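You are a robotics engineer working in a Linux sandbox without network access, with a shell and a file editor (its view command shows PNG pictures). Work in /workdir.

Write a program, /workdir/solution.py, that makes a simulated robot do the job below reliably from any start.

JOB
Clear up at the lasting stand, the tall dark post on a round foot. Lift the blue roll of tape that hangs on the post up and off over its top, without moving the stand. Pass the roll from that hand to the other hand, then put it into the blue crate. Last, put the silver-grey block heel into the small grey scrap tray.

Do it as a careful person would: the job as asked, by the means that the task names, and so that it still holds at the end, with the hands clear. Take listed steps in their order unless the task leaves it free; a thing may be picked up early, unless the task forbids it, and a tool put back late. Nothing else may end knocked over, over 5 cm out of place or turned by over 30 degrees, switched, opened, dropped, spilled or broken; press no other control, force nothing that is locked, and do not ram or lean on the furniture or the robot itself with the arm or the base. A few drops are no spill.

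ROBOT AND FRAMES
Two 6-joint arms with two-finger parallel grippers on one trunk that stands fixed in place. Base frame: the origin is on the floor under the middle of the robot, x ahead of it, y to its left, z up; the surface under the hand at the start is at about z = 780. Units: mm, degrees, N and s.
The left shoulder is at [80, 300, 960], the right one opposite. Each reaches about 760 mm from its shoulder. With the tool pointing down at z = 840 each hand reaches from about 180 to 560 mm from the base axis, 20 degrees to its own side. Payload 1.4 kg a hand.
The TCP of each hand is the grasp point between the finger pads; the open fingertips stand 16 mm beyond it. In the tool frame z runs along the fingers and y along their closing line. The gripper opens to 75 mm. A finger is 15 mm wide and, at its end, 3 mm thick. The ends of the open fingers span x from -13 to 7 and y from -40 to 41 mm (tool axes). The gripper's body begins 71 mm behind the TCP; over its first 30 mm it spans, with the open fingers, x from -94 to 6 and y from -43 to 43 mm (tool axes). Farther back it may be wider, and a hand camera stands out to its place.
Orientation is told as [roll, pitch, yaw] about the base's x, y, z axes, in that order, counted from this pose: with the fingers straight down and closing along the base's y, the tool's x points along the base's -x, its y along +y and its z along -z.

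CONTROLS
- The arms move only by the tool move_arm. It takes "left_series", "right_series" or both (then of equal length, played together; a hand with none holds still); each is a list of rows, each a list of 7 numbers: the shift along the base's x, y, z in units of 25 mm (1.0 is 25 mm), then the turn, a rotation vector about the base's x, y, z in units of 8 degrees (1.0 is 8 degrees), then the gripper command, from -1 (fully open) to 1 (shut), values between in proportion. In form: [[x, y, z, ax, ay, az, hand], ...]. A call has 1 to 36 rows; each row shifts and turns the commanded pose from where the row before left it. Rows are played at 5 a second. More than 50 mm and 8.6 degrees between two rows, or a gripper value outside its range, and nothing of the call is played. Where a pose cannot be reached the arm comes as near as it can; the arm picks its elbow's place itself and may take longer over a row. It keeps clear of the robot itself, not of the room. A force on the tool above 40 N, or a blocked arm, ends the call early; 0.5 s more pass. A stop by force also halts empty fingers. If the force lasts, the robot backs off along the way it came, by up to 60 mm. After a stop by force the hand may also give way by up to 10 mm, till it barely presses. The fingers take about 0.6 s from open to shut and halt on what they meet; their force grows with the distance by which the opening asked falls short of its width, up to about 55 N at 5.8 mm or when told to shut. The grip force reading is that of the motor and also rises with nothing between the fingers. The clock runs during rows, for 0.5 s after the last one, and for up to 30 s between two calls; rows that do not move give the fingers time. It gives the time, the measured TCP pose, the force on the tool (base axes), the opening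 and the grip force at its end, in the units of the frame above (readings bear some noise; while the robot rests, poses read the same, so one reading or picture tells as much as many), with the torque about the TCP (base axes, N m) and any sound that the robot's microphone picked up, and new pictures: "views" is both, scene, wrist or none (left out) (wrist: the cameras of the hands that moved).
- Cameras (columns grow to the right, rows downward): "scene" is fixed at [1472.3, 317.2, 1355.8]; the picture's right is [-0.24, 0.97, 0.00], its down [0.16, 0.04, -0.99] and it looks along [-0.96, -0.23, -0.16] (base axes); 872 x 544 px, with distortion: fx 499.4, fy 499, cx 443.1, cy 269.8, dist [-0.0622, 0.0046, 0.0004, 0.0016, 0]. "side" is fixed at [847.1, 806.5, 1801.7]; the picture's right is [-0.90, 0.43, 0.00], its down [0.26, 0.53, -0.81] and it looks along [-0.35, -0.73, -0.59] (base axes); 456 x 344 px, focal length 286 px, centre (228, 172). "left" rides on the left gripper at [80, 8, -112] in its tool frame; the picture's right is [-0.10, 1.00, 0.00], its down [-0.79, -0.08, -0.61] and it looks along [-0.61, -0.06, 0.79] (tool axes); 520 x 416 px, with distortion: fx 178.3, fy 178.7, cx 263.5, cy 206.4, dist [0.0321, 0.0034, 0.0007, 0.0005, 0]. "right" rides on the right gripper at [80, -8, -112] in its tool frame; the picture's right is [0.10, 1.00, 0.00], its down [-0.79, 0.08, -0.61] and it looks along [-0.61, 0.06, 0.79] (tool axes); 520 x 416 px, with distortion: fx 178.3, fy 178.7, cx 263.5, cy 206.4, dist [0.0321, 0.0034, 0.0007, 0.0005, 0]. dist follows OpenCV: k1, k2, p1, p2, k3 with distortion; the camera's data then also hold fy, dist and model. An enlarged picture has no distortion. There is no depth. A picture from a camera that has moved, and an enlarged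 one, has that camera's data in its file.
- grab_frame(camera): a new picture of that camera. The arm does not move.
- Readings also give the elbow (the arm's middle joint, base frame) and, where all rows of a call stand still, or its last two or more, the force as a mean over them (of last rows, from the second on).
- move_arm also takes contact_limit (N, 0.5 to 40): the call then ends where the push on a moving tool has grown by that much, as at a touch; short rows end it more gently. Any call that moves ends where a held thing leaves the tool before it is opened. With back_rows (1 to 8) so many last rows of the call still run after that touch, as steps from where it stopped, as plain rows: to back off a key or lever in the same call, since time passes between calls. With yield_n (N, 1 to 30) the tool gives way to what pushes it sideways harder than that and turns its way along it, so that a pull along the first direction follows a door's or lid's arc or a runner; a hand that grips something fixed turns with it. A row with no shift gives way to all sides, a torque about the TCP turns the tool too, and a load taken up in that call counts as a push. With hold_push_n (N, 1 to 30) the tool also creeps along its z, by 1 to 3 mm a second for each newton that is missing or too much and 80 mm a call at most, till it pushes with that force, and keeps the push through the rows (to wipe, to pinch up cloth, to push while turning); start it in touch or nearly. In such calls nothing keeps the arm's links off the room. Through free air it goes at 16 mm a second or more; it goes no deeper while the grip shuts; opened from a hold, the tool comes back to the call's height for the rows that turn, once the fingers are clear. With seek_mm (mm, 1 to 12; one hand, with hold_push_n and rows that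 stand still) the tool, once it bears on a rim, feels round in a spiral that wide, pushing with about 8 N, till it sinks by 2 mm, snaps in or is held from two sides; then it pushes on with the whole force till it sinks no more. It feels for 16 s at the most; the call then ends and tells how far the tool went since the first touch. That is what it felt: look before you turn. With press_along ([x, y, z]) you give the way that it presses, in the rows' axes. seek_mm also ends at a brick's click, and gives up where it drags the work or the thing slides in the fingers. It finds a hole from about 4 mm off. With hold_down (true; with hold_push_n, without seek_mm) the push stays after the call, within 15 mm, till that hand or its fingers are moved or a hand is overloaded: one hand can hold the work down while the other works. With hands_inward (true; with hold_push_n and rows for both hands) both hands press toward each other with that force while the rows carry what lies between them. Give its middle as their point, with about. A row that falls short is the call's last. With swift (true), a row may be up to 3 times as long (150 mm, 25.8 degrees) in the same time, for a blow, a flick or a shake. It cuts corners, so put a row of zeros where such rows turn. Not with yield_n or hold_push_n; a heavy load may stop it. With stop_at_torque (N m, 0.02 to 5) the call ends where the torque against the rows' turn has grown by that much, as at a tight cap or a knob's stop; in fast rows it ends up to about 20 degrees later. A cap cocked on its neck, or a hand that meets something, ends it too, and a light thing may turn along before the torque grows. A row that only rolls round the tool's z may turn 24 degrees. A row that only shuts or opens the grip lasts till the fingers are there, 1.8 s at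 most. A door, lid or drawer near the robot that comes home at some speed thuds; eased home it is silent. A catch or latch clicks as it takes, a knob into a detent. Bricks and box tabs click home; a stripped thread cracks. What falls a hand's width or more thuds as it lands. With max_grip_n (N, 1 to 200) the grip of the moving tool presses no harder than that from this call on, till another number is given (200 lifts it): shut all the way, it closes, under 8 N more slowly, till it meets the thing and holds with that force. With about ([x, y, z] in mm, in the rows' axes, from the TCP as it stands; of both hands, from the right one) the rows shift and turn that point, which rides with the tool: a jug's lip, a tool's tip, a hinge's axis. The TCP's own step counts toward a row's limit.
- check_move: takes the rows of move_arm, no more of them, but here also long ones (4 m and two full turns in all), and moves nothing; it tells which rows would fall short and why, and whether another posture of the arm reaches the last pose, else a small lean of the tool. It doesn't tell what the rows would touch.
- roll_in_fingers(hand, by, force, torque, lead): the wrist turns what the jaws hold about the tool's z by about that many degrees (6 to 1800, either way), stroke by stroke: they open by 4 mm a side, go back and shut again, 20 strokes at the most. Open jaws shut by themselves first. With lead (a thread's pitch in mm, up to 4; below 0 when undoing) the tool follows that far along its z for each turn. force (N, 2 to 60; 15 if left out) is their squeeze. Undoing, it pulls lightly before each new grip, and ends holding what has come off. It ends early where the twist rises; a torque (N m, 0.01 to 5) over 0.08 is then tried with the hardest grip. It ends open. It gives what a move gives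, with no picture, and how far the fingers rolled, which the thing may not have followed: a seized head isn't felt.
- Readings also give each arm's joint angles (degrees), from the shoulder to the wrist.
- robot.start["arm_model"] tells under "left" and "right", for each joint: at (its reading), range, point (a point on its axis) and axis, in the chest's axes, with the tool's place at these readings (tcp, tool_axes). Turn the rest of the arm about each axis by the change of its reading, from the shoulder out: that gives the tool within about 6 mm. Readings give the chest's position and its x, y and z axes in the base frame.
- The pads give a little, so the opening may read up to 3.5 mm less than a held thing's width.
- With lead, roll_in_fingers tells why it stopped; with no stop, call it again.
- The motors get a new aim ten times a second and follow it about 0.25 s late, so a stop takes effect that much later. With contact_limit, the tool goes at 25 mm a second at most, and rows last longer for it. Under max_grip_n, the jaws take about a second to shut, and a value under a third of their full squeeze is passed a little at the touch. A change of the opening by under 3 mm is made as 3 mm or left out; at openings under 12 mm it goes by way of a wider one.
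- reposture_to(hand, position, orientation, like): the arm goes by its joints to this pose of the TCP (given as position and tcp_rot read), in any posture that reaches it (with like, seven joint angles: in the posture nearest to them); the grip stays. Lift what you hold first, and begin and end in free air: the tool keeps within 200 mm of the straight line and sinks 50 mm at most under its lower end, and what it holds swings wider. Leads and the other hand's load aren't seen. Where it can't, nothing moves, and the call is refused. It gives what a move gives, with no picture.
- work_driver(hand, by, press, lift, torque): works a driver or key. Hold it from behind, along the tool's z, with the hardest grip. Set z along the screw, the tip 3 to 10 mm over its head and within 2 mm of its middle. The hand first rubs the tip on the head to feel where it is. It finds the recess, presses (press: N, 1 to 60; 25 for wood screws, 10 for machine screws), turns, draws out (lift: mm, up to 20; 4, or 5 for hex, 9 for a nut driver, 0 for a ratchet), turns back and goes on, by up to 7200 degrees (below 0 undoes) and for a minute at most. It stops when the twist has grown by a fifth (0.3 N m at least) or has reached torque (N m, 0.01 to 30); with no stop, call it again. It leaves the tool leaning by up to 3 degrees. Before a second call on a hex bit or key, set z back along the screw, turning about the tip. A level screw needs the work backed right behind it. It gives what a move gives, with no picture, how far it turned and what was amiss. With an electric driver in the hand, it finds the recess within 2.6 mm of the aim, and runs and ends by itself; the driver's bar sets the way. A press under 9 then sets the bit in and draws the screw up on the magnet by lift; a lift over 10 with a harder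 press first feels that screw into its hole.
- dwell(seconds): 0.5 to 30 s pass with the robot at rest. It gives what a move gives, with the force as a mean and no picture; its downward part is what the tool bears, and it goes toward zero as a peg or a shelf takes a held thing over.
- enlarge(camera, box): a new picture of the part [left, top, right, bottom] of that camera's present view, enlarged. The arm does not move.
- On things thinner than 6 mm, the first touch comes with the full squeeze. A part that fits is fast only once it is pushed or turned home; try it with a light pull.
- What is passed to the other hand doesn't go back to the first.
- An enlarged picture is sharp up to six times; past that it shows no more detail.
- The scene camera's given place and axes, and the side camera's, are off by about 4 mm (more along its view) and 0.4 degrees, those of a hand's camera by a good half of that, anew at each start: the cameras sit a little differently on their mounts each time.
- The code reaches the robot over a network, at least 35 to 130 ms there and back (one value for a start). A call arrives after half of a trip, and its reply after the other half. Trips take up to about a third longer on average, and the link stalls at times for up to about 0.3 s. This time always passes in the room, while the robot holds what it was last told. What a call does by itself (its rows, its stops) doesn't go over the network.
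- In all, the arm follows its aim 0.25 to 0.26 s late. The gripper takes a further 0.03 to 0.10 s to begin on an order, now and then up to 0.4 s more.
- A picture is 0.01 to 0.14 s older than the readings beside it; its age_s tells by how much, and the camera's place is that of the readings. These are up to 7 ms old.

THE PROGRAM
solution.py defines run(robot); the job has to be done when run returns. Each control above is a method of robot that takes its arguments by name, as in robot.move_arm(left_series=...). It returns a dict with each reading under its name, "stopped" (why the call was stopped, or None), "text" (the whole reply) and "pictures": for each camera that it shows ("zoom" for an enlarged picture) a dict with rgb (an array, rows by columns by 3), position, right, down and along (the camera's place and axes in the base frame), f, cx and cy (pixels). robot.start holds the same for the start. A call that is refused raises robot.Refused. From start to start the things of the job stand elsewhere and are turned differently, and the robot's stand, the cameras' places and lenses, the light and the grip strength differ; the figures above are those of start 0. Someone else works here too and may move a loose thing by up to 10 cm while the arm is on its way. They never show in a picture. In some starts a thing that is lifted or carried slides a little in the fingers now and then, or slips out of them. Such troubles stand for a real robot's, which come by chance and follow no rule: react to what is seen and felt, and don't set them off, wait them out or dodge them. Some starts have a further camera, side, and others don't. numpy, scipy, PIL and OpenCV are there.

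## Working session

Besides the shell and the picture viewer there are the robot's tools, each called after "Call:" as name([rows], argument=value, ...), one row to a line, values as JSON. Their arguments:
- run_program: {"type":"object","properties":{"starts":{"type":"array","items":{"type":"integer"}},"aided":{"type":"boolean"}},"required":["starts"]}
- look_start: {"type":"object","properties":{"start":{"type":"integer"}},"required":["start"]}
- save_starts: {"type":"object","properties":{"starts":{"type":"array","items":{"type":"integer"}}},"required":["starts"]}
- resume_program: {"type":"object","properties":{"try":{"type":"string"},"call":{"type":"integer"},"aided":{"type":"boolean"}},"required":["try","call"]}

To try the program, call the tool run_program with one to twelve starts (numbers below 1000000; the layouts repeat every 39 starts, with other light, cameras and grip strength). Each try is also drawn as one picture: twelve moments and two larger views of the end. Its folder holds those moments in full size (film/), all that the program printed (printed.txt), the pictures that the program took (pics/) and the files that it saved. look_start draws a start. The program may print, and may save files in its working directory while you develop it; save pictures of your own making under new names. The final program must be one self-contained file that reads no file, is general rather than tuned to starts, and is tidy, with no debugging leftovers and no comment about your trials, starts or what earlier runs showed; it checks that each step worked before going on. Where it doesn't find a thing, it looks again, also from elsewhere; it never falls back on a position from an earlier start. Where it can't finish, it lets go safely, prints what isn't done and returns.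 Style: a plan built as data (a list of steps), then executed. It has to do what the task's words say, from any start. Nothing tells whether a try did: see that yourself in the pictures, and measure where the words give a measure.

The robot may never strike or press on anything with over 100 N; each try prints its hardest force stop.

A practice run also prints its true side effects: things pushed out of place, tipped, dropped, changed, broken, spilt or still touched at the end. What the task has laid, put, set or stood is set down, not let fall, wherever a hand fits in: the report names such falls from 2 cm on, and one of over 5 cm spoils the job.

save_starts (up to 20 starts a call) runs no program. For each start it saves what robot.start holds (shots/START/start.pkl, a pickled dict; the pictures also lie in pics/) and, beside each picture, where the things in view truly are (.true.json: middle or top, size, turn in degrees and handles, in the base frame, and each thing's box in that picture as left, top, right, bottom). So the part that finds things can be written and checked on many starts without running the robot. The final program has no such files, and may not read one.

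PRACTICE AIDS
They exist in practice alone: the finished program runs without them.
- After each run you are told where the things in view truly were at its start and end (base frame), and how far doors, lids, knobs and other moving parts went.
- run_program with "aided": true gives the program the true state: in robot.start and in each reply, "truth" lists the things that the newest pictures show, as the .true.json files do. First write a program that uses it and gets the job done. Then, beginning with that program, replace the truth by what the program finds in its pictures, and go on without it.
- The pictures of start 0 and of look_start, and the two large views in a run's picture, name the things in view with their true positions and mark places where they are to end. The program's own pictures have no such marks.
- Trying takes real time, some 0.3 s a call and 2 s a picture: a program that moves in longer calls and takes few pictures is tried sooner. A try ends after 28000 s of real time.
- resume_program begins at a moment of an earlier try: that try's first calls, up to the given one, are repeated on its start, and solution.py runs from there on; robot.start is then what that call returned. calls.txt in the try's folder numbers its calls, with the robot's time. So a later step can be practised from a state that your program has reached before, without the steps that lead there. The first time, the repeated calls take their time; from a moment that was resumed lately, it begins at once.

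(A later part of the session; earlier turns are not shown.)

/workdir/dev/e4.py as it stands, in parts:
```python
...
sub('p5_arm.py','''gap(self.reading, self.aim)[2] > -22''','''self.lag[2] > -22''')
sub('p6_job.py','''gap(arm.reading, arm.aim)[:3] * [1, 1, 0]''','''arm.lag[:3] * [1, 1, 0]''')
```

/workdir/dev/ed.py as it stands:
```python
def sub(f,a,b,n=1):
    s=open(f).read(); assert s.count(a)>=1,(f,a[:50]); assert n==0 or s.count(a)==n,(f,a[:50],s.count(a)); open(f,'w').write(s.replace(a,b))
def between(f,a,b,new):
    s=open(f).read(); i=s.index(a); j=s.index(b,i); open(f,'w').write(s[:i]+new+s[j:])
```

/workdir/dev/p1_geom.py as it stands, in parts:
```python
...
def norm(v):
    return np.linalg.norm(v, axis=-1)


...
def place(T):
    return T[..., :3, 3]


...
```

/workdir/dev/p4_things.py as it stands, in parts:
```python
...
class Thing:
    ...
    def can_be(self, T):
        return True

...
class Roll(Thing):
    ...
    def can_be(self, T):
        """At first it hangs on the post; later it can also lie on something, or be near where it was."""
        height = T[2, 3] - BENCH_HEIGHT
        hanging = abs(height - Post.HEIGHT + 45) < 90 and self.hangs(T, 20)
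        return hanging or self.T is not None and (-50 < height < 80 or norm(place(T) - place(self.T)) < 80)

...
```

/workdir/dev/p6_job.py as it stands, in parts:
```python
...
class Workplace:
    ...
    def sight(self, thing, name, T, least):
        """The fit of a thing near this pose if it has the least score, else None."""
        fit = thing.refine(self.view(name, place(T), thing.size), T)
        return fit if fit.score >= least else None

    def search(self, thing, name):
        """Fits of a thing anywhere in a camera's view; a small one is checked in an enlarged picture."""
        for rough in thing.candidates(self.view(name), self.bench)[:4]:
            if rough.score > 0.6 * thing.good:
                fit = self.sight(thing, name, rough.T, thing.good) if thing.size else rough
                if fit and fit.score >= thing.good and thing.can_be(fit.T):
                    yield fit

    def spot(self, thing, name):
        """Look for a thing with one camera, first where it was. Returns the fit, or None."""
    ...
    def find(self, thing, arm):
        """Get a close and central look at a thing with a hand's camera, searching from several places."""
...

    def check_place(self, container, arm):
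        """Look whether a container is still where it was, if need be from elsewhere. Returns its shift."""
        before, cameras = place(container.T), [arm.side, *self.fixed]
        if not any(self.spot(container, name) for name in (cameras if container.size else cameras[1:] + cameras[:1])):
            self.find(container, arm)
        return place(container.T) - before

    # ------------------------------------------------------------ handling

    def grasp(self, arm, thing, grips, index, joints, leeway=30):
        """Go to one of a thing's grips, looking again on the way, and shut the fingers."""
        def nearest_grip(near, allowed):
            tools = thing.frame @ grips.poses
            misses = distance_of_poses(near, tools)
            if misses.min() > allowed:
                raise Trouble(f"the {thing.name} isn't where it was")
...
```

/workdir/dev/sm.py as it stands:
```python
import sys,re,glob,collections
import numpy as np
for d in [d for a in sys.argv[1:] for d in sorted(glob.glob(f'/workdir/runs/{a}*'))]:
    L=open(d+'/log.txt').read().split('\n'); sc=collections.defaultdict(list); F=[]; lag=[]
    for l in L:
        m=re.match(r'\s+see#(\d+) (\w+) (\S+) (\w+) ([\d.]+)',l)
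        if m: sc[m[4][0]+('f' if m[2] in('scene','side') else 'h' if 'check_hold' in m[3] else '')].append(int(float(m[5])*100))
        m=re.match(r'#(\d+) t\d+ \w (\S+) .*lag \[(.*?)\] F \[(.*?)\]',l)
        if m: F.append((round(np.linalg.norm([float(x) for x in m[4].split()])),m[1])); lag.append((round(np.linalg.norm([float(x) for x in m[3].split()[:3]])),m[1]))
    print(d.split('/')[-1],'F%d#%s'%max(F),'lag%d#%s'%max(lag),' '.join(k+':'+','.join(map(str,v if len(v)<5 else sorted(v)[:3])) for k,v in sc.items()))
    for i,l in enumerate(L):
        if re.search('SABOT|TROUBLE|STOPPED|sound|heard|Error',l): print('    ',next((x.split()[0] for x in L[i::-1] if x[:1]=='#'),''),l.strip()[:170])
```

Call:
run_program(starts=[407,408,409,410,411,412])

```text
start 407: the program ran to its end; ended at 314 s after 172 calls; force stops 0; side effects: none; picture: runs/023_start407/film.png
truly, at the start (base frame, mm): masking tape middle [513.0, -341.0, 1235.0], turned -92.0 degrees; last crate middle [590.0, 250.0, 865.0], turned 0.0 degrees; block heel middle [493.0, -236.0, 816.0], turned -32.0 degrees; scrap tray middle [516.0, -19.0, 800.0], turned -16.0 degrees; lasting stand middle [511.0, -345.0, 1015.0], turned -90.0 degrees; staple carton middle [505.0, 581.0, 791.0], turned -147.0 degrees; insole board offcut middle [482.0, 7.0, 785.0], turned 33.0 degrees; insole board offcut middle [559.0, -15.0, 785.0], turned 51.0 degrees; magazine cover middle [495.0, 623.0, 799.0], slid to 0.0 (shut 0.0, open 105.0); insole board offcut middle [512.0, -33.0, 785.0], turned 66.0 degrees; air coupler middle [392.0, 671.0, 800.0], turned 99.0 degrees; sponge middle [550.0, -610.0, 796.0]; stapler trigger middle [536.0, 693.0, 800.0], turned to -0.0 degrees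 (shut 0.0, open 24.0); two-strap shoe last middle [720.0, 650.0, 832.0], turned 77.0 degrees; stand wing screw middle [536.0, -315.0, 1235.0], turned to 0.4 degrees (shut 0.0, open 180.0); air stapler middle [507.0, 694.0, 801.0], turned 99.0 degrees
truly, at the end (base frame, mm): masking tape middle [619.0, 253.0, 796.0], turned 5.0 degrees; last crate middle [590.0, 250.0, 865.0], turned 0.0 degrees; block heel middle [521.0, -10.0, 811.0], turned -122.0 degrees; scrap tray middle [516.0, -19.0, 800.0], turned -16.0 degrees; lasting stand middle [511.0, -345.0, 1015.0], turned -90.0 degrees; stand wing screw middle [536.0, -315.0, 1235.0], turned to 0.3 degrees (shut 0.0, open 180.0); stand pin middle [511.0, -345.0, 1268.0], turned to 0.5 degrees (shut 0.0, open 360.0); staple carton flap middle [449.0, 545.0, 782.0], turned to 86.0 degrees (shut 0.0, open 88.0); staple strip middle [498.0, 567.0, 784.0], turned -147.0 degrees; staple strip middle [486.0, 580.0, 784.0], turned -147.0 degrees; insole board offcut middle [512.0, -33.0, 785.0], turned 66.0 degrees; insole board offcut middle [482.0, 7.0, 785.0], turned 33.0 degrees; staple carton middle [505.0, 581.0, 791.0], turned -147.0 degrees; magazine cover middle [495.0, 623.0, 799.0], slid to 0.0 (shut 0.0, open 105.0); insole board offcut middle [559.0, -15.0, 785.0], turned 51.0 degrees; air coupler middle [392.0, 671.0, 800.0], turned 99.0 degrees
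truly, parts that move: magazine cover slides from 0 (shut) to 105 (open) mm: 0 at the start, 0 to 0 on the way, 0 at the end; stapler trigger turns from 0 (shut) to 24 (open) degrees: -0 at the start, -0 to -0 on the way, -0 at the end; stand wing screw turns from 0 (shut) to 180 (open) degrees: 0.4 at the start, 0.3 to 0.4 on the way, 0.3 at the end; stand pin turns from 0 (shut) to 360 (open) degrees: 0.5 at the start, 0.5 to 0.5 on the way, 0.5 at the end; staple carton flap turns from 0 (shut) to 88 (open) degrees: 86 at the start, 86 to 86 on the way, 86 at the end
put the heel into the tray: forced
Done: the roll is in the crate and the heel in the tray.

start 408: the program ran to its end; ended at 253 s after 138 calls; force stops 0; side effects: none; picture: runs/023_start408/film.png
truly, at the start (base frame, mm): masking tape middle [513.0, -341.0, 1235.0], turned -92.0 degrees; last crate middle [590.0, 250.0, 865.0], turned 0.0 degrees; block heel middle [493.0, -236.0, 816.0], turned -32.0 degrees; scrap tray middle [408.0, 25.0, 800.0], turned 0.0 degrees; lasting stand middle [511.0, -345.0, 1015.0], turned -90.0 degrees; staple carton flap middle [449.0, 545.0, 782.0], turned to 86.0 degrees (shut 0.0, open 88.0); insole board offcut middle [448.0, 41.0, 785.0], turned 67.0 degrees; staple carton middle [505.0, 581.0, 791.0], turned -147.0 degrees; insole board offcut middle [369.0, 41.0, 785.0], turned 49.0 degrees; insole board offcut middle [408.0, 11.0, 785.0], turned 82.0 degrees; magazine cover middle [495.0, 623.0, 799.0], slid to 0.0 (shut 0.0, open 105.0); air coupler middle [392.0, 671.0, 800.0], turned 99.0 degrees; safety foot middle [612.0, 672.0, 796.0], slid to -0.0 (shut 0.0, open 5.0); sponge middle [550.0, -610.0, 796.0];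 stapler trigger middle [536.0, 693.0, 800.0], turned to -0.0 degrees (shut 0.0, open 24.0); two-strap shoe last middle [720.0, 650.0, 832.0], turned 77.0 degrees
truly, at the end (base frame, mm): masking tape middle [615.0, 219.0, 796.0], turned 8.0 degrees; last crate middle [590.0, 250.0, 865.0], turned 0.0 degrees; block heel middle [405.0, 28.0, 811.0], turned 159.0 degrees; scrap tray middle [402.0, 20.0, 800.0], turned -1.0 degrees; lasting stand middle [511.0, -345.0, 1015.0], turned -90.0 degrees; stand wing screw middle [536.0, -315.0, 1235.0], turned to 0.3 degrees (shut 0.0, open 180.0); stand pin middle [511.0, -345.0, 1268.0], turned to 0.5 degrees (shut 0.0, open 360.0); insole board offcut middle [363.0, 37.0, 785.0], turned 48.0 degrees; staple carton flap middle [449.0, 545.0, 782.0], turned to 86.0 degrees (shut 0.0, open 88.0); insole board offcut middle [443.0, 36.0, 785.0], turned 66.0 degrees; insole board offcut middle [405.0, 1.0, 785.0], turned 75.0 degrees; staple strip middle [498.0, 567.0, 784.0], turned -147.0 degrees; staple strip middle [486.0, 580.0, 784.0], turned -147.0 degrees; staple carton middle [505.0, 581.0, 791.0], turned -147.0 degrees; magazine cover middle [495.0, 623.0, 799.0], slid to 0.0 (shut 0.0, open 105.0); air coupler middle [392.0, 671.0, 800.0], turned 99.0 degrees
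truly, parts that move: staple carton flap turns from 0 (shut) to 88 (open) degrees: 86 at the start, 86 to 86 on the way, 86 at the end; magazine cover slides from 0 (shut) to 105 (open) mm: 0 at the start, 0 to 0 on the way, 0 at the end; safety foot slides from 0 (shut) to 5 (open) mm: -0 at the start, -0 to -0 on the way, -0 at the end; stapler trigger turns from 0 (shut) to 24 (open) degrees: -0 at the start, -0 to -0 on the way, -0 at the end; stand wing screw turns from 0 (shut) to 180 (open) degrees: 0.4 at the start, 0.3 to 0.4 on the way, 0.3 at the end; stand pin turns from 0 (shut) to 360 (open) degrees: 0.5 at the start, 0.5 to 0.5 on the way, 0.5 at the end
Done: the roll is in the crate and the heel in the tray.

start 409: the program ran to its end; ended at 249 s after 141 calls; force stops 0; side effects: none; picture: runs/023_start409/film.png
truly, at the start (base frame, mm): masking tape middle [513.0, -391.0, 1235.0], turned -92.0 degrees; last crate middle [590.0, 200.0, 865.0], turned 0.0 degrees; block heel middle [493.0, -286.0, 816.0], turned -32.0 degrees; scrap tray middle [390.0, -134.0, 800.0], turned -92.0 degrees; lasting stand middle [511.0, -395.0, 1015.0], turned -90.0 degrees; insole board offcut middle [404.0, -175.0, 785.0], turned -25.0 degrees; insole board offcut middle [376.0, -134.0, 785.0], turned -10.0 degrees; insole board offcut middle [407.0, -95.0, 785.0], turned -43.0 degrees; stand wing screw middle [536.0, -365.0, 1235.0], turned to 0.4 degrees (shut 0.0, open 180.0); sponge middle [550.0, -660.0, 796.0]; stand pin middle [511.0, -395.0, 1268.0], turned to 0.5 degrees (shut 0.0, open 360.0)
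truly, at the end (base frame, mm): masking tape middle [624.0, 199.0, 796.0], turned -10.0 degrees; last crate middle [590.0, 200.0, 865.0], turned 0.0 degrees; block heel middle [413.0, -124.0, 811.0], turned -163.0 degrees; scrap tray middle [392.0, -130.0, 800.0], turned -91.0 degrees; lasting stand middle [511.0, -395.0, 1015.0], turned -90.0 degrees; insole board offcut middle [407.0, -171.0, 785.0], turned -24.0 degrees; insole board offcut middle [378.0, -130.0, 785.0], turned -10.0 degrees; insole board offcut middle [409.0, -91.0, 785.0], turned -43.0 degrees; stand wing screw middle [536.0, -365.0, 1235.0], turned to 0.4 degrees (shut 0.0, open 180.0); stand pin middle [511.0, -395.0, 1268.0], turned to 0.5 degrees (shut 0.0, open 360.0); staple strip middle [498.0, 517.0, 784.0], turned -147.0 degrees; staple strip middle [486.0, 530.0, 784.0], turned -147.0 degrees; staple carton middle [505.0, 531.0, 791.0], turned -147.0 degrees; magazine cover middle [495.0, 573.0, 799.0], slid to 0.0 (shut 0.0, open 105.0)
truly, parts that move: stand wing screw turns from 0 (shut) to 180 (open) degrees: 0.4 at the start, 0.4 to 0.4 on the way, 0.4 at the end; stand pin turns from 0 (shut) to 360 (open) degrees: 0.5 at the start, 0.5 to 0.5 on the way, 0.5 at the end; magazine cover slides from 0 (shut) to 105 (open) mm: 0 at the start, 0 to 0 on the way, 0 at the end; safety foot slides from 0 (shut) to 5 (open) mm: -0 at the start, -0 to -0 on the way, -0 at the end
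Done: the roll is in the crate and the heel in the tray.

start 410: the program ran to its end; ended at 236 s after 136 calls; force stops 0; side effects: none; picture: runs/023_start410/film.png
truly, at the start (base frame, mm): masking tape middle [513.0, -391.0, 1235.0], turned -92.0 degrees; last crate middle [590.0, 200.0, 865.0], turned 0.0 degrees; block heel middle [493.0, -286.0, 816.0], turned -32.0 degrees; scrap tray middle [497.0, -105.0, 800.0], turned 111.0 degrees; lasting stand middle [511.0, -395.0, 1015.0], turned -90.0 degrees; insole board offcut middle [496.0, -147.0, 785.0], turned 160.0 degrees; insole board offcut middle [510.0, -100.0, 785.0], turned -167.0 degrees; insole board offcut middle [468.0, -73.0, 785.0], turned 178.0 degrees; staple carton flap middle [449.0, 495.0, 782.0], turned to 86.0 degrees (shut 0.0, open 88.0); staple carton middle [505.0, 531.0, 791.0], turned -147.0 degrees; stand wing screw middle [536.0, -365.0, 1235.0], turned to 0.4 degrees (shut 0.0, open 180.0); magazine cover middle [495.0, 573.0, 799.0], slid to 0.0 (shut 0.0, open 105.0); sponge middle [550.0, -660.0, 796.0]; stand pin middle [511.0, -395.0, 1268.0], turned to 0.5 degrees (shut 0.0, open 360.0); air coupler middle [392.0, 621.0, 800.0], turned 99.0 degrees
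truly, at the end (base frame, mm): masking tape middle [624.0, 196.0, 796.0], turned -4.0 degrees; last crate middle [590.0, 200.0, 865.0], turned 0.0 degrees; block heel middle [499.0, -100.0, 812.0], turned 8.0 degrees; scrap tray middle [497.0, -105.0, 800.0], turned 111.0 degrees; lasting stand middle [511.0, -395.0, 1015.0], turned -90.0 degrees; insole board offcut middle [496.0, -147.0, 785.0], turned 160.0 degrees; stand wing screw middle [536.0, -365.0, 1235.0], turned to 0.3 degrees (shut 0.0, open 180.0); staple carton flap middle [449.0, 495.0, 782.0], turned to 86.0 degrees (shut 0.0, open 88.0); stand pin middle [511.0, -395.0, 1268.0], turned to 0.5 degrees (shut 0.0, open 360.0); insole board offcut middle [468.0, -73.0, 785.0], turned 178.0 degrees; staple strip middle [498.0, 517.0, 784.0], turned -147.0 degrees; staple strip middle [486.0, 530.0, 784.0], turned -147.0 degrees; staple carton middle [505.0, 531.0, 791.0], turned -147.0 degrees; magazine cover middle [495.0, 573.0, 799.0], slid to 0.0 (shut 0.0, open 105.0); air coupler middle [392.0, 621.0, 800.0], turned 99.0 degrees
truly, parts that move: staple carton flap turns from 0 (shut) to 88 (open) degrees: 86 at the start, 86 to 86 on the way, 86 at the end; stand wing screw turns from 0 (shut) to 180 (open) degrees: 0.4 at the start, 0.3 to 0.4 on the way, 0.3 at the end; magazine cover slides from 0 (shut) to 105 (open) mm: 0 at the start, 0 to 0 on the way, 0 at the end; stand pin turns from 0 (shut) to 360 (open) degrees: 0.5 at the start, 0.5 to 0.5 on the way, 0.5 at the end
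Done: the roll is in the crate and the heel in the tray.

start 411: the program ran to its end; ended at 307 s after 173 calls; force stops 0; side effects: none; picture: runs/023_start411/film.png
truly, at the start (base frame, mm): masking tape middle [513.0, -341.0, 1235.0], turned -92.0 degrees; last crate middle [590.0, 250.0, 865.0], turned 0.0 degrees; block heel middle [493.0, -236.0, 816.0], turned -32.0 degrees; scrap tray middle [537.0, -40.0, 800.0], turned 162.0 degrees; lasting stand middle [511.0, -345.0, 1015.0], turned -90.0 degrees; staple carton middle [505.0, 581.0, 791.0], turned -147.0 degrees; insole board offcut middle [494.0, -42.0, 785.0], turned -132.0 degrees; magazine cover middle [495.0, 623.0, 799.0], slid to 0.0 (shut 0.0, open 105.0); insole board offcut middle [541.0, -27.0, 785.0], turned -117.0 degrees; insole board offcut middle [569.0, -67.0, 785.0], turned -150.0 degrees; air coupler middle [392.0, 671.0, 800.0], turned 99.0 degrees; sponge middle [550.0, -610.0, 796.0]; two-strap shoe last middle [720.0, 650.0, 832.0], turned 77.0 degrees; air stapler middle [507.0, 694.0, 801.0], turned 99.0 degrees; stand pin middle [511.0, -345.0, 1268.0], turned to 0.5 degrees (shut 0.0, open 360.0); cement brush middle [410.0, -710.0, 788.0], turned 86.0 degrees
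truly, at the end (base frame, mm): masking tape middle [599.0, 223.0, 796.0], turned -12.0 degrees; last crate middle [590.0, 250.0, 865.0], turned 0.0 degrees; block heel middle [537.0, -37.0, 812.0], turned -11.0 degrees; scrap tray middle [537.0, -40.0, 800.0], turned 161.0 degrees; lasting stand middle [511.0, -345.0, 1015.0], turned -90.0 degrees; stand wing screw middle [536.0, -315.0, 1235.0], turned to 0.4 degrees (shut 0.0, open 180.0); stand pin middle [511.0, -345.0, 1268.0], turned to 0.5 degrees (shut 0.0, open 360.0); staple carton flap middle [449.0, 545.0, 782.0], turned to 86.0 degrees (shut 0.0, open 88.0); insole board offcut middle [494.0, -42.0, 785.0], turned -132.0 degrees; staple strip middle [498.0, 567.0, 784.0], turned -147.0 degrees; staple strip middle [486.0, 580.0, 784.0], turned -147.0 degrees; staple carton middle [505.0, 581.0, 791.0], turned -147.0 degrees; insole board offcut middle [569.0, -67.0, 785.0], turned -150.0 degrees; insole board offcut middle [541.0, -27.0, 785.0], turned -117.0 degrees; magazine cover middle [495.0, 623.0, 799.0], slid to 0.0 (shut 0.0, open 105.0); air coupler middle [392.0, 671.0, 800.0], turned 99.0 degrees
truly, parts that move: magazine cover slides from 0 (shut) to 105 (open) mm: 0 at the start, 0 to 0 on the way, 0 at the end; stand pin turns from 0 (shut) to 360 (open) degrees: 0.5 at the start, 0.5 to 0.5 on the way, 0.5 at the end; stand wing screw turns from 0 (shut) to 180 (open) degrees: 0.4 at the start, 0.4 to 0.4 on the way, 0.4 at the end; staple carton flap turns from 0 (shut) to 88 (open) degrees: 86 at the start, 86 to 86 on the way, 86 at the end
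put the heel into the tray: forced
Done: the roll is in the crate and the heel in the tray.

start 412: the program ran to its end; ended at 302 s after 176 calls; force stops 0; side effects: none; picture: runs/023_start412/film.png
truly, at the start (base frame, mm): masking tape middle [513.0, -341.0, 1235.0], turned -92.0 degrees; last crate middle [590.0, 250.0, 865.0], turned 0.0 degrees; block heel middle [493.0, -236.0, 816.0], turned -32.0 degrees; scrap tray middle [460.0, 7.0, 800.0], turned 31.0 degrees; lasting stand middle [511.0, -345.0, 1015.0], turned -90.0 degrees; insole board offcut middle [486.0, 41.0, 785.0], turned 98.0 degrees; insole board offcut middle [467.0, -5.0, 785.0], turned 113.0 degrees; insole board offcut middle [418.0, 0.0, 785.0], turned 80.0 degrees; two-strap shoe last middle [720.0, 650.0, 832.0], turned 77.0 degrees; sponge middle [550.0, -610.0, 796.0]; stand wing screw middle [536.0, -315.0, 1235.0], turned to 0.4 degrees (shut 0.0, open 180.0); air stapler middle [507.0, 694.0, 801.0], turned 99.0 degrees; stand pin middle [511.0, -345.0, 1268.0], turned to 0.5 degrees (shut 0.0, open 360.0); two-strap shoe last middle [801.0, 632.0, 832.0], turned 60.0 degrees; cement brush middle [410.0, -710.0, 788.0], turned 86.0 degrees
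truly, at the end (base frame, mm): masking tape middle [611.0, 220.0, 796.0], turned 7.0 degrees; last crate middle [590.0, 250.0, 865.0], turned 0.0 degrees; block heel middle [462.0, 12.0, 812.0], turned 88.0 degrees; scrap tray middle [460.0, 7.0, 800.0], turned 31.0 degrees; lasting stand middle [511.0, -345.0, 1015.0], turned -90.0 degrees; stand wing screw middle [536.0, -315.0, 1235.0], turned to 0.4 degrees (shut 0.0, open 180.0); stand pin middle [511.0, -345.0, 1268.0], turned to 0.5 degrees (shut 0.0, open 360.0); staple carton flap middle [449.0, 545.0, 782.0], turned to 86.0 degrees (shut 0.0, open 88.0); insole board offcut middle [418.0, 0.0, 785.0], turned 80.0 degrees; insole board offcut middle [487.0, 41.0, 785.0], turned 98.0 degrees; insole board offcut middle [467.0, -5.0, 785.0], turned 113.0 degrees; staple strip middle [498.0, 567.0, 784.0], turned -147.0 degrees; staple strip middle [486.0, 580.0, 784.0], turned -147.0 degrees; staple carton middle [505.0, 581.0, 791.0], turned -147.0 degrees; magazine cover middle [495.0, 623.0, 799.0], slid to 0.0 (shut 0.0, open 105.0); air coupler middle [392.0, 671.0, 800.0], turned 99.0 degrees
truly, parts that move: stand wing screw turns from 0 (shut) to 180 (open) degrees: 0.4 at the start, 0.4 to 0.4 on the way, 0.4 at the end; stand pin turns from 0 (shut) to 360 (open) degrees: 0.5 at the start, 0.5 to 0.5 on the way, 0.5 at the end; staple carton flap turns from 0 (shut) to 88 (open) degrees: 86 at the start, 86 to 86 on the way, 86 at the end; magazine cover slides from 0 (shut) to 105 (open) mm: 0 at the start, 0 to 0 on the way, 0 at the end
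put the heel into the tray: forced
Done: the roll is in the crate and the heel in the tray.
```

```bash
cd /workdir/dev; export OMP_NUM_THREADS=1; python3 sm.py 023 | cut -c1-200; for s in 408 409; do tail -n 30 ../runs/023_start$s/log.txt | cut -c1-190; done
```

```text
023_start407 F7#124 lag13#40 Cf:76,76,83 Rf:77,81,88 Pf:50 C:78,66,80 R:82,82,87 Rh:84,86,87 Ph:67,63,62 Tf:64,81 T:84,67,71 Hf:90,74 H:76,78,80 Hh:75,76,77
     #99 SABOTAGE skew 30 negative pitch 1 cramped 1
     #113 TROUBLE forced
023_start408 F7#59 lag15#85 Cf:81,82,87 Rf:84,85,72 Pf:57 C:74,66,80 R:79,79,79 Rh:79,79,80 Ph:66,64,62 Tf:25,40,42 T:81,61,71 Hf:83,78 H:84,87,93 Hh:91,91,81
     #102 SABOTAGE skew 40 negative pitch 1 cramped 0
023_start409 F8#74 lag14#86 Cf:54,56,66 Rf:82,87,65 Pf:57 C:77,65,89 R:72,81,86 Rh:83,85,85 Ph:65,65,66 Tf:53,68,55 T:30,36,40 Hf:88,77 H:73,78,83 Hh:80,80,77
     #98 SABOTAGE skew 30 negative pitch 1 cramped 0
023_start410 F6#59 lag14#114 Cf:74,75,79 Rf:83,86,82 Pf:60 C:77,65,86 R:80,81,82 Rh:85,86,87 Ph:63,63,68 Tf:60,73 T:81,71,75 Hf:87,79 H:84,85,85 Hh:86,85,83
     #100 SABOTAGE skew 30 negative pitch 0 cramped 0
023_start411 F7#59 lag13#91 Cf:78,80,84 Rf:69,78,81 Pf:55 C:83,64,86 R:77,78,81 Rh:74,82,82 Ph:65,66,72 Tf:62,80 T:81,68,73 Hf:81,72 H:76,77,79 Hh:86,86,87
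     #101 SABOTAGE skew 40 negative pitch 1 cramped 1
     #115 TROUBLE forced
023_start412 F6#59 lag14#151 Cf:76,77,82 Rf:77,80,89 Pf:53 C:80,67,66 R:82,85,86 Rh:78,85,86 Ph:66,65,66 Tf:63,83 T:73,78,79 Hf:87,75 H:74,81,82 Hh:75,77,78
     #100 SABOTAGE skew 40 negative pitch 0 cramped 1
     #114 TROUBLE forced
#109 t206 r slide<grasp<pick_up 2 [ 497.3 -226.4  853.6] lag [-0.8 -3.9 -7.3 -1.1  0.5  0.1] F [-0.2  1.3  1.1] w 74.6
  see#110 right sight<spot<grasp HEEL 0.96 [ 501.  -241.   814.5] n [-0.03, 0.01, 1.0] d [ 1.1 -2.   0.2 -0.5 -1.8 -0.4]
#111 t207 r slide<grasp<pick_up 2 [ 497.6 -234.1  841.6] lag [ 0.4 -3.6 -6.8 -0.6  0.3 -0. ] F [-1.5 -0.1  1.4] w 74.6
#112 t209 r slide<grasp<pick_up 2 [ 502.  -237.6  832. ] lag [-1.5 -3.8 -7.9 -0.4  0.5 -0.1] F [-0.3  0.5  2.7] w 74.6
#113 t210 r slide<grasp<pick_up 2 [ 500.6 -241.3  821.7] lag [-1.1 -3.5 -8.1 -0.1  0.7 -0.2] F [-0.2  0.4  1.8] w 74.6
#114 t212 r set_opening<grasp<pick_up 0 [ 501.1 -242.2  821.1] lag [-1.6 -2.6 -7.4 -0.1  0.8 -0.2] F [2.3 2.1 1.9] w 58.5
  see#115 right sight<grasp<pick_up HEEL 0.87 [ 500.8 -242.1  814.7] n [-0.01, 0.01, 1.0] d [-0.3 -1.1  0.3 -0.5 -0.7 -0.1]
#116 t214 r slide<pick_up<put_into 5 [ 495.6 -245.4  850.5] lag [ 4.   0.7  8.1  0.4 -1.1 -0.2] F [-0.1  0.4 -2.1] w 58.5
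  see#117 right check_hold<pick_up<put_into HEEL 0.91 [ 495.2 -245.5  843.8] n [0.03, 0.02, 1.0] d [ 0.2 -0.1 -0.3 -0.2  0.2  0.2]
  see#118 right check_hold<set_down<put_into HEEL 0.91 [ 495.3 -245.5  843.8] n [0.02, 0.02, 1.0] d [ 0.   0.1 -0.   0.1 -0.1 -0. ]
#120 t226 r travel<travel<set_down 43 [414.3  25.4 878.5] lag [-0.6  2.2 -4.1  0.5  0.7 -0.2] F [-1.  -1.1  1.2] w 58.5
  see#121 right check_hold<set_down<put_into HEEL 0.81 [415.5  25.7 872.1] n [-0.0, 0.02, 1.0] d [ 0.9  0.5  0.3 -0.4  0.6 -0. ]
  see#122 right sight<spot<check_place TRAY 0.61 [414.6  20.3 821.7] n [0.01, 0.0, 1.0] d [ 0.1 -3.1  3.  -0.   0.5 -0.6]
#123 t229 r slide<set_down<put_into 4 [412.8  25.4 858.5] lag [-0.5  0.9 -3.5  0.9  0.6 -0.1] F [-1.  -0.6  1.3] w 58.5
#124 t230 r slide<set_down<put_into 3 [413.1  25.7 846.9] lag [-0.8 -0.8 -5.3  0.7  0.7  0.2] F [-0.8 -0.4  1.2] w 58.5
#125 t232 r slide<set_down<put_into 3 [411.8  24.3 836.7] lag [ 0.2 -1.1 -6.9  0.6  0.6 -0. ] F [-0.4  0.2  1.2] w 58.5
#126 t233 r lower_till_borne<set_down<put_into 1 [411.9  23.8 831.5] lag [ 0.2 -0.5 -5.7  0.6  0.6 -0. ] F [ 0.   0.4 -0.4] w 58.5
#127 t234 r lower_till_borne<set_down<put_into 1 [412.1  23.8 828. ] lag [-0.  -0.5 -6.1  0.6  0.6 -0. ] F [0.  0.7 1.3] w 58.5
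#128 t235 r lower_till_borne<set_down<put_into 1 [412.   23.8 823.7] lag [ 0.1 -0.5 -5.8  0.6  0.4 -0.1] F [-1.3 -0.9  0.2] w 58.5
#129 t236 r lower_till_borne<set_down<put_into 1 [411.9  24.9 823.3] lag [ 0.2 -1.6 -9.4  0.3  0.5 -0.1] F [1.3 2.  2.4] w 58.5
#130 t237 r lower_till_borne<set_down<put_into 1 [412.   25.4 823. ] lag [  0.1  -2.1 -13.1   0.1   0.5  -0.1] F [-1.  -0.9  3.1] w 58.5
#131 t238 r lower_till_borne<set_down<put_into 1 [412.   25.4 823.2] lag [ 0.1 -2.1 -6.3  0.1  0.5 -0.1] F [-1.6  0.1  1. ] w 58.5
#132 t240 r set_opening<let_go<set_down 0 [412.1  25.6 823.4] lag [-0.  -2.3 -6.5 -0.   0.5 -0.1] F [-2.  -0.7  0.8] w 72.6
#133 t241 r slide<let_go<set_down 2 [408.3  23.1 823.9] lag [ 3.8  0.   6.7  0.5 -0.6 -0. ] F [ 0.1  0.5 -2.9] w 72.6
#134 t243 r slide<let_go<set_down 4 [412.6  25.  854.1] lag [ 3.2  0.5  7.8  0.7 -1.  -0.2] F [-0.1 -0.6 -2.7] w 72.6
#135 t245 r slide<let_go<set_down 3 [413.3  25.7 885.1] lag [ 1.9  0.2  6.   0.7 -0.7 -0.3] F [ 1.7  0.7 -0.7] w 72.6
  see#136 right sight<spot<put_into HEEL 0.93 [409.1  24.1 814.3] n [0.05, 0.04, 1.0] d [-4.  -1.8 -2.5 -2.2  3.   0.4]
  see#137 right sight<spot<check_place TRAY 0.71 [410.   14.5 821.7] n [0.02, -0.01, 1.0] d [-4.6 -5.8  0.   0.4  1.1 -1.3]
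#138 t253 r travel<travel<fold 29 [ 319.3 -298.4 1018.3] lag [ 0.1 -1.5 -2.8 -0.1 -0.  -0.2] F [ 1.2 -0.5  1.4] w 72.6
cpu 41.777338383
  see#113 right check_hold<pick_up<put_into HEEL 0.80 [ 486.4 -288.8  839.1] n [0.02, -0.0, 1.0] d [ 0.1 -0.   0.   0.6 -0.3 -0.1]
  see#114 right check_hold<set_down<put_into HEEL 0.80 [ 486.4 -288.8  839.1] n [0.02, -0.0, 1.0] d [ 0.   0.  -0.   0.1 -0.  -0. ]
#115 t220 r travel<travel<set_down 34 [ 381.1 -127.8  881.3] lag [-1.1 -2.  -0.4 -0.1  0.7 -0.6] F [2.1 1.7 1.1] w 59.2
  see#116 right check_hold<set_down<put_into HEEL 0.77 [ 382.2 -128.3  872.9] n [-0.01, -0.02, 1.0] d [ 0.7  0.4 -0.3  0.8  0.2 -0.1]
  see#117 right sight<spot<check_place TRAY 0.46 [ 398.5 -130.8  832.3] n [0.06, -0.0, 1.0] d [ 13.9   0.2   8.3  -2.6   2.6 -90.5]
  see#118 right search<spot<check_place TRAY 0.48 [ 382.3 -133.7  809.5] n [-0.0, -0.0, 1.0] d [ 1.3 -0.9 -2.5  0.  -0.1 -1.3]
  see#119 right sight<search<spot TRAY 0.58 [ 379.8 -134.3  813.6] n [-0.0, -0.0, 1.0] d [-2.5 -0.5  4.1  0.  -0.   0.1]
  see#120 right sight<search<spot TRAY 0.40 [ 611.7 -129.6  833.3] n [-0.01, -0.0, 1.0] d [-9.4  1.2  5.9  0.2 -0.8 -0.1]
  see#121 right sight<search<spot TRAY 0.36 [ 668.5 -144.1  805. ] n [0.02, -0.01, 1.0] d [  0.6 -17.5  -2.9   0.6   1.   -0.5]
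  see#122 right sight<search<spot TRAY 0.30 [409.3 -19.9 810.9] n [0.02, -0.01, 1.0] d [ 0.3  1.2 -1.9  0.8  1.3  0.8]
  see#123 scene sight<spot<check_place TRAY 0.55 [ 402.  -126.7  816.6] n [-0.01, -0.0, 1.0] d [17.4  4.3 -7.3  0.2 -0.8  0.4]
#124 t225 r slide<set_down<put_into 6 [ 393.7 -126.   859.8] lag [ 1.9 -1.8 -0.8 -0.4  0.2 -0.7] F [-5.6 -1.1 -0.8] w 59.2
#125 t227 r slide<set_down<put_into 3 [ 400.2 -125.4  847.8] lag [-1.7 -2.1 -3.3 -0.4  0.7 -0.4] F [ 0.7 -0.1  1.2] w 59.2
#126 t228 r slide<set_down<put_into 3 [ 396.9 -126.2  836.3] lag [-1.9 -1.8 -4.3 -0.3  0.9 -0.1] F [-0.2 -0.1  1. ] w 59.2
#127 t229 r lower_till_borne<set_down<put_into 1 [ 396.3 -125.6  831.3] lag [-1.3 -2.4 -3.3 -0.3  0.8 -0.2] F [-4.2 -0.8  1.4] w 59.2
#128 t230 r lower_till_borne<set_down<put_into 1 [ 397.2 -125.9  827.9] lag [-2.3 -2.1 -4.  -0.3  0.9 -0.2] F [-1.4 -0.5  1. ] w 59.2
#129 t231 r lower_till_borne<set_down<put_into 1 [ 396.8 -126.1  823.9] lag [-1.9 -1.9 -4.  -0.3  0.9 -0.2] F [-0.6 -0.4  1.1] w 59.2
#130 t232 r lower_till_borne<set_down<put_into 1 [ 397.7 -125.9  819.4] lag [-2.9 -2.1 -3.6 -0.3  0.9 -0.1] F [2.3 1.4 1.3] w 59.2
#131 t233 r lower_till_borne<set_down<put_into 1 [ 396.6 -126.7  814.5] lag [-1.8 -1.4 -2.7 -0.2  0.7 -0.1] F [-1.6 -0.2 -0.2] w 59.2
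#132 t234 r lower_till_borne<set_down<put_into 1 [ 397.3 -126.1  813.1] lag [-2.5 -1.9 -5.4 -0.3  0.8 -0.1] F [ 0.5 -0.3  2.2] w 59.2
#133 t235 r lower_till_borne<set_down<put_into 1 [ 397.6 -126.   812.8] lag [-2.8 -2.  -9.1 -0.3  0.9 -0.1] F [0.9 0.1 4. ] w 59.2
#134 t236 r lower_till_borne<set_down<put_into 1 [ 397.1 -126.2  813.5] lag [-2.3 -1.8 -2.7 -0.3  0.8 -0.1] F [0.2 0.  1.5] w 59.2
#135 t238 r set_opening<let_go<set_down 0 [ 396.9 -126.3  813.5] lag [-2.1 -1.8 -2.7 -0.2  0.8 -0.1] F [-0.2  0.1  1.3] w 73.3
#136 t239 r slide<let_go<set_down 2 [ 391.5 -127.8  817.9] lag [ 3.4 -0.3  7.2  0.4 -0.6 -0.3] F [-0.5 -0.6 -0.8] w 73.3
#137 t241 r slide<let_go<set_down 3 [ 397.9 -126.2  844.8] lag [ 2.5 -0.3  7.8  0.5 -0.8 -0.2] F [-0.4  0.3 -2. ] w 73.3
#138 t242 r slide<let_go<set_down 3 [ 397.8 -126.2  873.5] lag [ 1.8 -0.4  7.7  0.5 -0.6 -0.2] F [ 4.   2.6 -1.1] w 73.3
  see#139 right sight<spot<put_into HEEL 0.83 [ 399.6 -126.   804.2] n [-0.02, -0.03, 1.0] d [ 1.4  0.9 -0.9  1.8 -1.3  0.7]
  see#140 right sight<spot<check_place TRAY 0.70 [ 381.1 -129.6  813.8] n [-0.0, 0.01, 1.0] d [-20.9  -2.8  -6.2  -0.4  -0.1   0.3]
#141 t248 r travel<travel<fold 20 [ 319.9 -298.1 1014.7] lag [-0.3 -1.8  0.6 -0.4 -0.2 -0.3] F [1.4 0.9 0.9] w 73.3
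cpu 40.834522465
```

```bash
cd /workdir/dev; export OMP_NUM_THREADS=1; cat > e5.py <<'E'
from ed import *
sub('p6_job.py','''            if rough.score > 0.6 * thing.good:
                fit = self.sight(thing, name, rough.T, thing.good) if thing.size else rough
                if fit and fit.score >= thing.good and thing.can_be(fit.T):
''','''            least = thing.fair if thing.known and norm(place(rough.T) - place(thing.T)) < 25 else thing.good
            if rough.score > 0.6 * thing.good:
                fit = self.sight(thing, name, rough.T, least) if thing.size else rough
                if fit and fit.score >= least and thing.can_be(fit.T):
''')
between('p6_job.py','''        before, cameras = place(container.T), [arm.side, *self.fixed]''','''    # ------------------------------------------------------------ handling''','''        before, cameras = container.T, [arm.side, *self.fixed] if container.size else [*self.fixed, arm.side]
        seer = next((name for name in cameras if self.spot(container, name)), None)
        if not seer:
            self.find(container, arm)
        elif seer in self.fixed and norm(place(container.T) - place(before)) < 25:
            container.T = before  # from so far off, a small shift can't be told from an error
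        return place(container.T) - place(before)

''')
E
cat ed.py; python3 e5.py; grep -n "def check_place" -A16 p6_job.py; awk 'length>120' p*.py
```

```text
def sub(f,a,b,n=1):
    s=open(f).read(); assert s.count(a)>=1,(f,a[:50]); assert n==0 or s.count(a)==n,(f,a[:50],s.count(a)); open(f,'w').write(s.replace(a,b))
def between(f,a,b,new):
    s=open(f).read(); i=s.index(a); j=s.index(b,i); open(f,'w').write(s[:i]+new+s[j:])
141:    def check_place(self, container, arm):
142-        """Look whether a container is still where it was, if need be from elsewhere. Returns its shift."""
143-        before, cameras = container.T, [arm.side, *self.fixed] if container.size else [*self.fixed, arm.side]
144-        seer = next((name for name in cameras if self.spot(container, name)), None)
145-        if not seer:
146-            self.find(container, arm)
147-        elif seer in self.fixed and norm(place(container.T) - place(before)) < 25:
148-            container.T = before  # from so far off, a small shift can't be told from an error
149-        return place(container.T) - place(before)
150-
151-    # ------------------------------------------------------------ handling
152-
153-    def grasp(self, arm, thing, grips, index, joints, leeway=30):
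154-        """Go to one of a thing's grips, looking again on the way, and shut the fingers."""
155-        def nearest_grip(near, allowed):
156-            tools = thing.frame @ grips.poses
157-            misses = distance_of_poses(near, tools)
```

```bash
cd /workdir/dev; cat p1_geom.py; sed -n 1,6p p2_kin.py; sed -n 29,78p p2_kin.py; sed -n 102,129p p2_kin.py
```

```text
"""Clear up at the lasting stand: roll off the post, hand to hand, into the crate; heel into the tray.

Lengths are in mm and angles in degrees, in the robot's base frame unless said otherwise.
"""
from collections import namedtuple
from contextlib import suppress
from itertools import cycle, product

import cv2
import numpy as np
from scipy.ndimage import map_coordinates
from scipy.optimize import least_squares
from scipy.spatial import cKDTree
from scipy.spatial.transform import Rotation

# ---------------------------------------------------------------- geometry

X, Y, Z = np.eye(3)
TOOL_DOWN = np.diag([-1.0, 1.0, -1.0])


def norm(v):
    return np.linalg.norm(v, axis=-1)


def unit(v):
    v = np.asarray(v, float)
    return v / (norm(v)[..., None] + 1e-12)


def rot(vector):
    """Rotation matrices of rotation vectors."""
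    vector = np.asarray(vector, float)
    return Rotation.from_rotvec(vector.reshape(-1, 3), degrees=True).as_matrix().reshape(*vector.shape, 3)


def rotvec(matrix):
    return Rotation.from_matrix(matrix).as_rotvec(degrees=True)


def heading(angle):
    """Level unit vectors at these angles from the x axis."""
    a = np.radians(angle)
    return np.stack([np.cos(a), np.sin(a), np.zeros_like(a)], -1)


def bearing(v):
    return np.degrees(np.arctan2(v[..., 1], v[..., 0]))


def axes(z, y):
    """The rotation with this z axis whose y axis lies nearest to y."""
    z, y = np.broadcast_arrays(unit(z), np.asarray(y, float))
    x = unit(np.cross(y, z))
    return np.stack([x, np.cross(z, x), z], -1)


def tilt_to(z):
    """The smallest rotation that takes the upright to this direction."""
    return rot(unit(np.cross(Z, z)) * np.degrees(np.arccos(np.clip(z[2], -1, 1))))


def pose(position=(0, 0, 0), rotation=np.eye(3)):
    """4 x 4 poses; both arguments may be stacks."""
    position = np.asarray(position, float)
    T = np.zeros(np.broadcast_shapes(position.shape[:-1], rotation.shape[:-2]) + (4, 4))
    T[..., :3, :3], T[..., :3, 3], T[..., 3, 3] = rotation, position, 1
    return T


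def inv(T):
    return np.linalg.inv(T)


def place(T):
    return T[..., :3, 3]


def apply(T, points):
    return np.asarray(points, float) @ np.swapaxes(T[..., :3, :3], -1, -2) + T[..., None, :3, 3]


def gap(A, B):
    """The shift and the turn that lead from pose A to pose B."""
    turn = rotvec(B[..., :3, :3] @ np.swapaxes(A[..., :3, :3], -1, -2))
    return np.concatenate([place(B) - place(A), turn], -1)


def distance_of_poses(A, B):
    """In mm, with a turn counted by what it does 40 mm from its axis."""
    return norm(gap(A, B) * [1, 1, 1, 0.7, 0.7, 0.7])


def moved(T, step):
    """Pose T after a shift and a turn about its own origin."""
    step = np.asarray(step, float)
    return pose(place(T) + step[..., :3], rot(step[..., 3:]) @ T[..., :3, :3])


def shifted(T, shift):
    return pose(shift) @ T


def backed(T, distance):
    """Tool poses drawn back along the fingers."""
    return T @ pose([0, 0, -distance])


def glide(A, B, mm=15.0, degrees=4.0):
    """Poses along the straight way from A to B, without A."""
    step = gap(A, B)
    n = int(max(norm(step[:3]) / mm, norm(step[3:]) / degrees)) + 1
    return moved(A, np.outer(np.arange(1, n + 1) / n, step))


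def grid(*values):
    """Every combination of the values, as flat arrays."""
    return [g.ravel().astype(float) for g in np.meshgrid(*values, indexing="ij")]


class Camera:
    """A picture with its camera; pixel (0, 0) is the middle of the first pixel."""

    def __init__(self, picture):
        self.rgb = picture["rgb"]
        self.height, self.width = self.rgb.shape[:2]
        turn = np.column_stack([picture["right"], picture["down"], picture["along"]])
        self.T = pose(picture["position"], Rotation.from_matrix(turn).as_matrix())
        self.f = float(picture["f"])
        self.K = np.array([[self.f, 0, picture["cx"] - 0.5],
                           [0, picture.get("fy", self.f), picture["cy"] - 0.5], [0, 0, 1]])
        self.dist = np.array(picture.get("dist", np.zeros(5)), float)

    @property
    def eye(self):
        return place(self.T)

    def project(self, points):
        p = (np.asarray(points, float) - self.eye) @ self.T[:3, :3]
        x, y = np.moveaxis(p[..., :2] / np.maximum(p[..., 2:], 1e-3), -1, 0)
        k1, k2, p1, p2, k3 = self.dist
        r = np.minimum(x * x + y * y, 5.0)
        scale = 1 + r * (k1 + r * (k2 + r * k3))
        u = x * scale + 2 * p1 * x * y + p2 * (r + 2 * x * x)
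        v = y * scale + 2 * p2 * x * y + p1 * (r + 2 * y * y)
        return np.stack([u, v], -1) * np.diag(self.K)[:2] + self.K[:2, 2]

    def rays(self, pixels):
        flat = cv2.undistortPoints(np.asarray(pixels, float).reshape(-1, 1, 2), self.K, self.dist)[:, 0]
        return unit(np.column_stack([flat, np.ones(len(flat))]) @ self.T[:3, :3].T)

    def on_level(self, pixels, z):
        """Where the rays of these pixels meet the level z; far away if they don't."""
        rays = self.rays(pixels)
        return self.eye + rays * ((z - self.eye[2]) / np.minimum(rays[:, 2], -1e-3))[:, None]

    def shows(self, pixels, border=3):
        return ((pixels >= border) & (pixels < [self.width - border, self.height - border])).all(-1)


# ---------------------------------------------------------------- the arms' shape

JOINTS = [0, 1, 3, 4, 5, 6]  # the places in a reading that belong to real joints
OPEN = 75.0


        self.base = self.points[0]
        self.bends = np.arange(0.0, 180.0, 5.0)
        points = self.state(np.outer(self.bends, [0, 0, 1, 0, 0, 0]))[1]
        reaches = norm(points[:, 3] - points[:, 1])
        self.reserves = np.maximum.accumulate(reaches) - reaches  # what each bend of the elbow leaves in hand

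    def links(self, q):
        """How each link has moved from where it was at the model's readings."""
        T, out = np.eye(4), []
        for i, (point, axis) in enumerate(zip(self.points, self.axes)):
            R = rot((q[..., i, None] - self.zero[i]) * axis)
            T = T @ pose(point - R @ point, R)
            out.append(T)
        return np.stack(out, -3)

    def forward(self, q):
        return self.links(q)[..., -1, :, :] @ self.tool

    def state(self, q):
        """The tool's pose, and a point and the direction of each joint's axis."""
        L = self.links(q)
        points = np.einsum("...kij,kj->...ki", L[..., :3, :3], self.points) + place(L)
        return L[..., -1, :, :] @ self.tool, points, np.einsum("...kij,kj->...ki", L[..., :3, :3], self.axes)

    def inverse(self, T, seed=None, rounds=30):
        """Joints for these poses, and their slack (-inf: out of reach)."""
        if seed is None:
            seed = np.zeros(T.shape[:-2] + (6,)) + [0, 10, 90, 20, 90, 0]
            seed[..., 0] = bearing(place(T) - 150 * T[..., :3, 2] - self.base) * self.axes[0, 2]
        q = np.broadcast_to(seed, T.shape[:-2] + (6,)).astype(float)
        weight = np.array([1, 1, 1, 3, 3, 3])
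        for _ in range(rounds):
            tool, points, directions = self.state(q)
            error = gap(tool, T) * weight
            if np.abs(error).max() < 0.02:
                break
            swing = np.radians(np.cross(directions, place(tool)[..., None, :] - points))
            Jt = np.concatenate([swing, directions], -1) * weight
            step = np.linalg.solve(Jt @ np.swapaxes(Jt, -1, -2) + 0.02 * np.eye(6), Jt @ error[..., None])[..., 0]
            step *= np.minimum(1, 25 / (np.abs(step).max(-1, keepdims=True) + 1e-9))
            q = q + step
            q[..., :5] = np.clip(q[..., :5], self.low[:5], self.high[:5])
            q[..., 5] = (q[..., 5] + 180) % 360 - 180
        return q, np.where((norm(error) < 0.5) & (np.abs(q[..., 5]) < self.high[5]), self.slack(q), -np.inf)

    def slack(self, q):
        """About how many mm the tool can go before a joint is at its limit, folded or stretched."""
        margin = np.array([0, 0, 12, 0, 10, 0])
        degrees = np.minimum(q - self.low - margin, self.high - margin - q).min(-1)
        return np.minimum(3 * degrees, np.interp(q[..., 2], self.bends, self.reserves))

def tube(T, radius, bottom, top, hole=-np.inf):
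    back = inv(T)

    def distance(points):
        p = points @ back[:3, :3].T + place(back)
        r, z = norm(p[..., :2]), p[..., 2]
        d = np.stack([np.maximum(r - radius, hole - r), np.maximum(z - top, bottom - z)], -1)
        return norm(np.maximum(d, 0)) + np.minimum(d.max(-1), 0)
    return distance


def walls(T, length, width, height, thickness):
    """The four walls of an open box whose pose is the middle of its rim."""
    t = thickness / 2
    sides = [((s * (length / 2 - t), 0), (t, width / 2)) for s in (1, -1)]
    sides += [((0, s * (width / 2 - t)), (length / 2, t)) for s in (1, -1)]
    return [box(T @ pose([*middle, -height / 2]), [*half, height / 2]) for middle, half in sides]


def cluster(centres, radii):
    def distance(points):
        squares = (points ** 2).sum(-1)[..., None] + (centres ** 2).sum(-1)[..., None, :]
        squares = squares - 2 * points @ np.swapaxes(centres, -1, -2)
        return (np.sqrt(np.abs(squares)) - radii).min(-1)
    return distance
```

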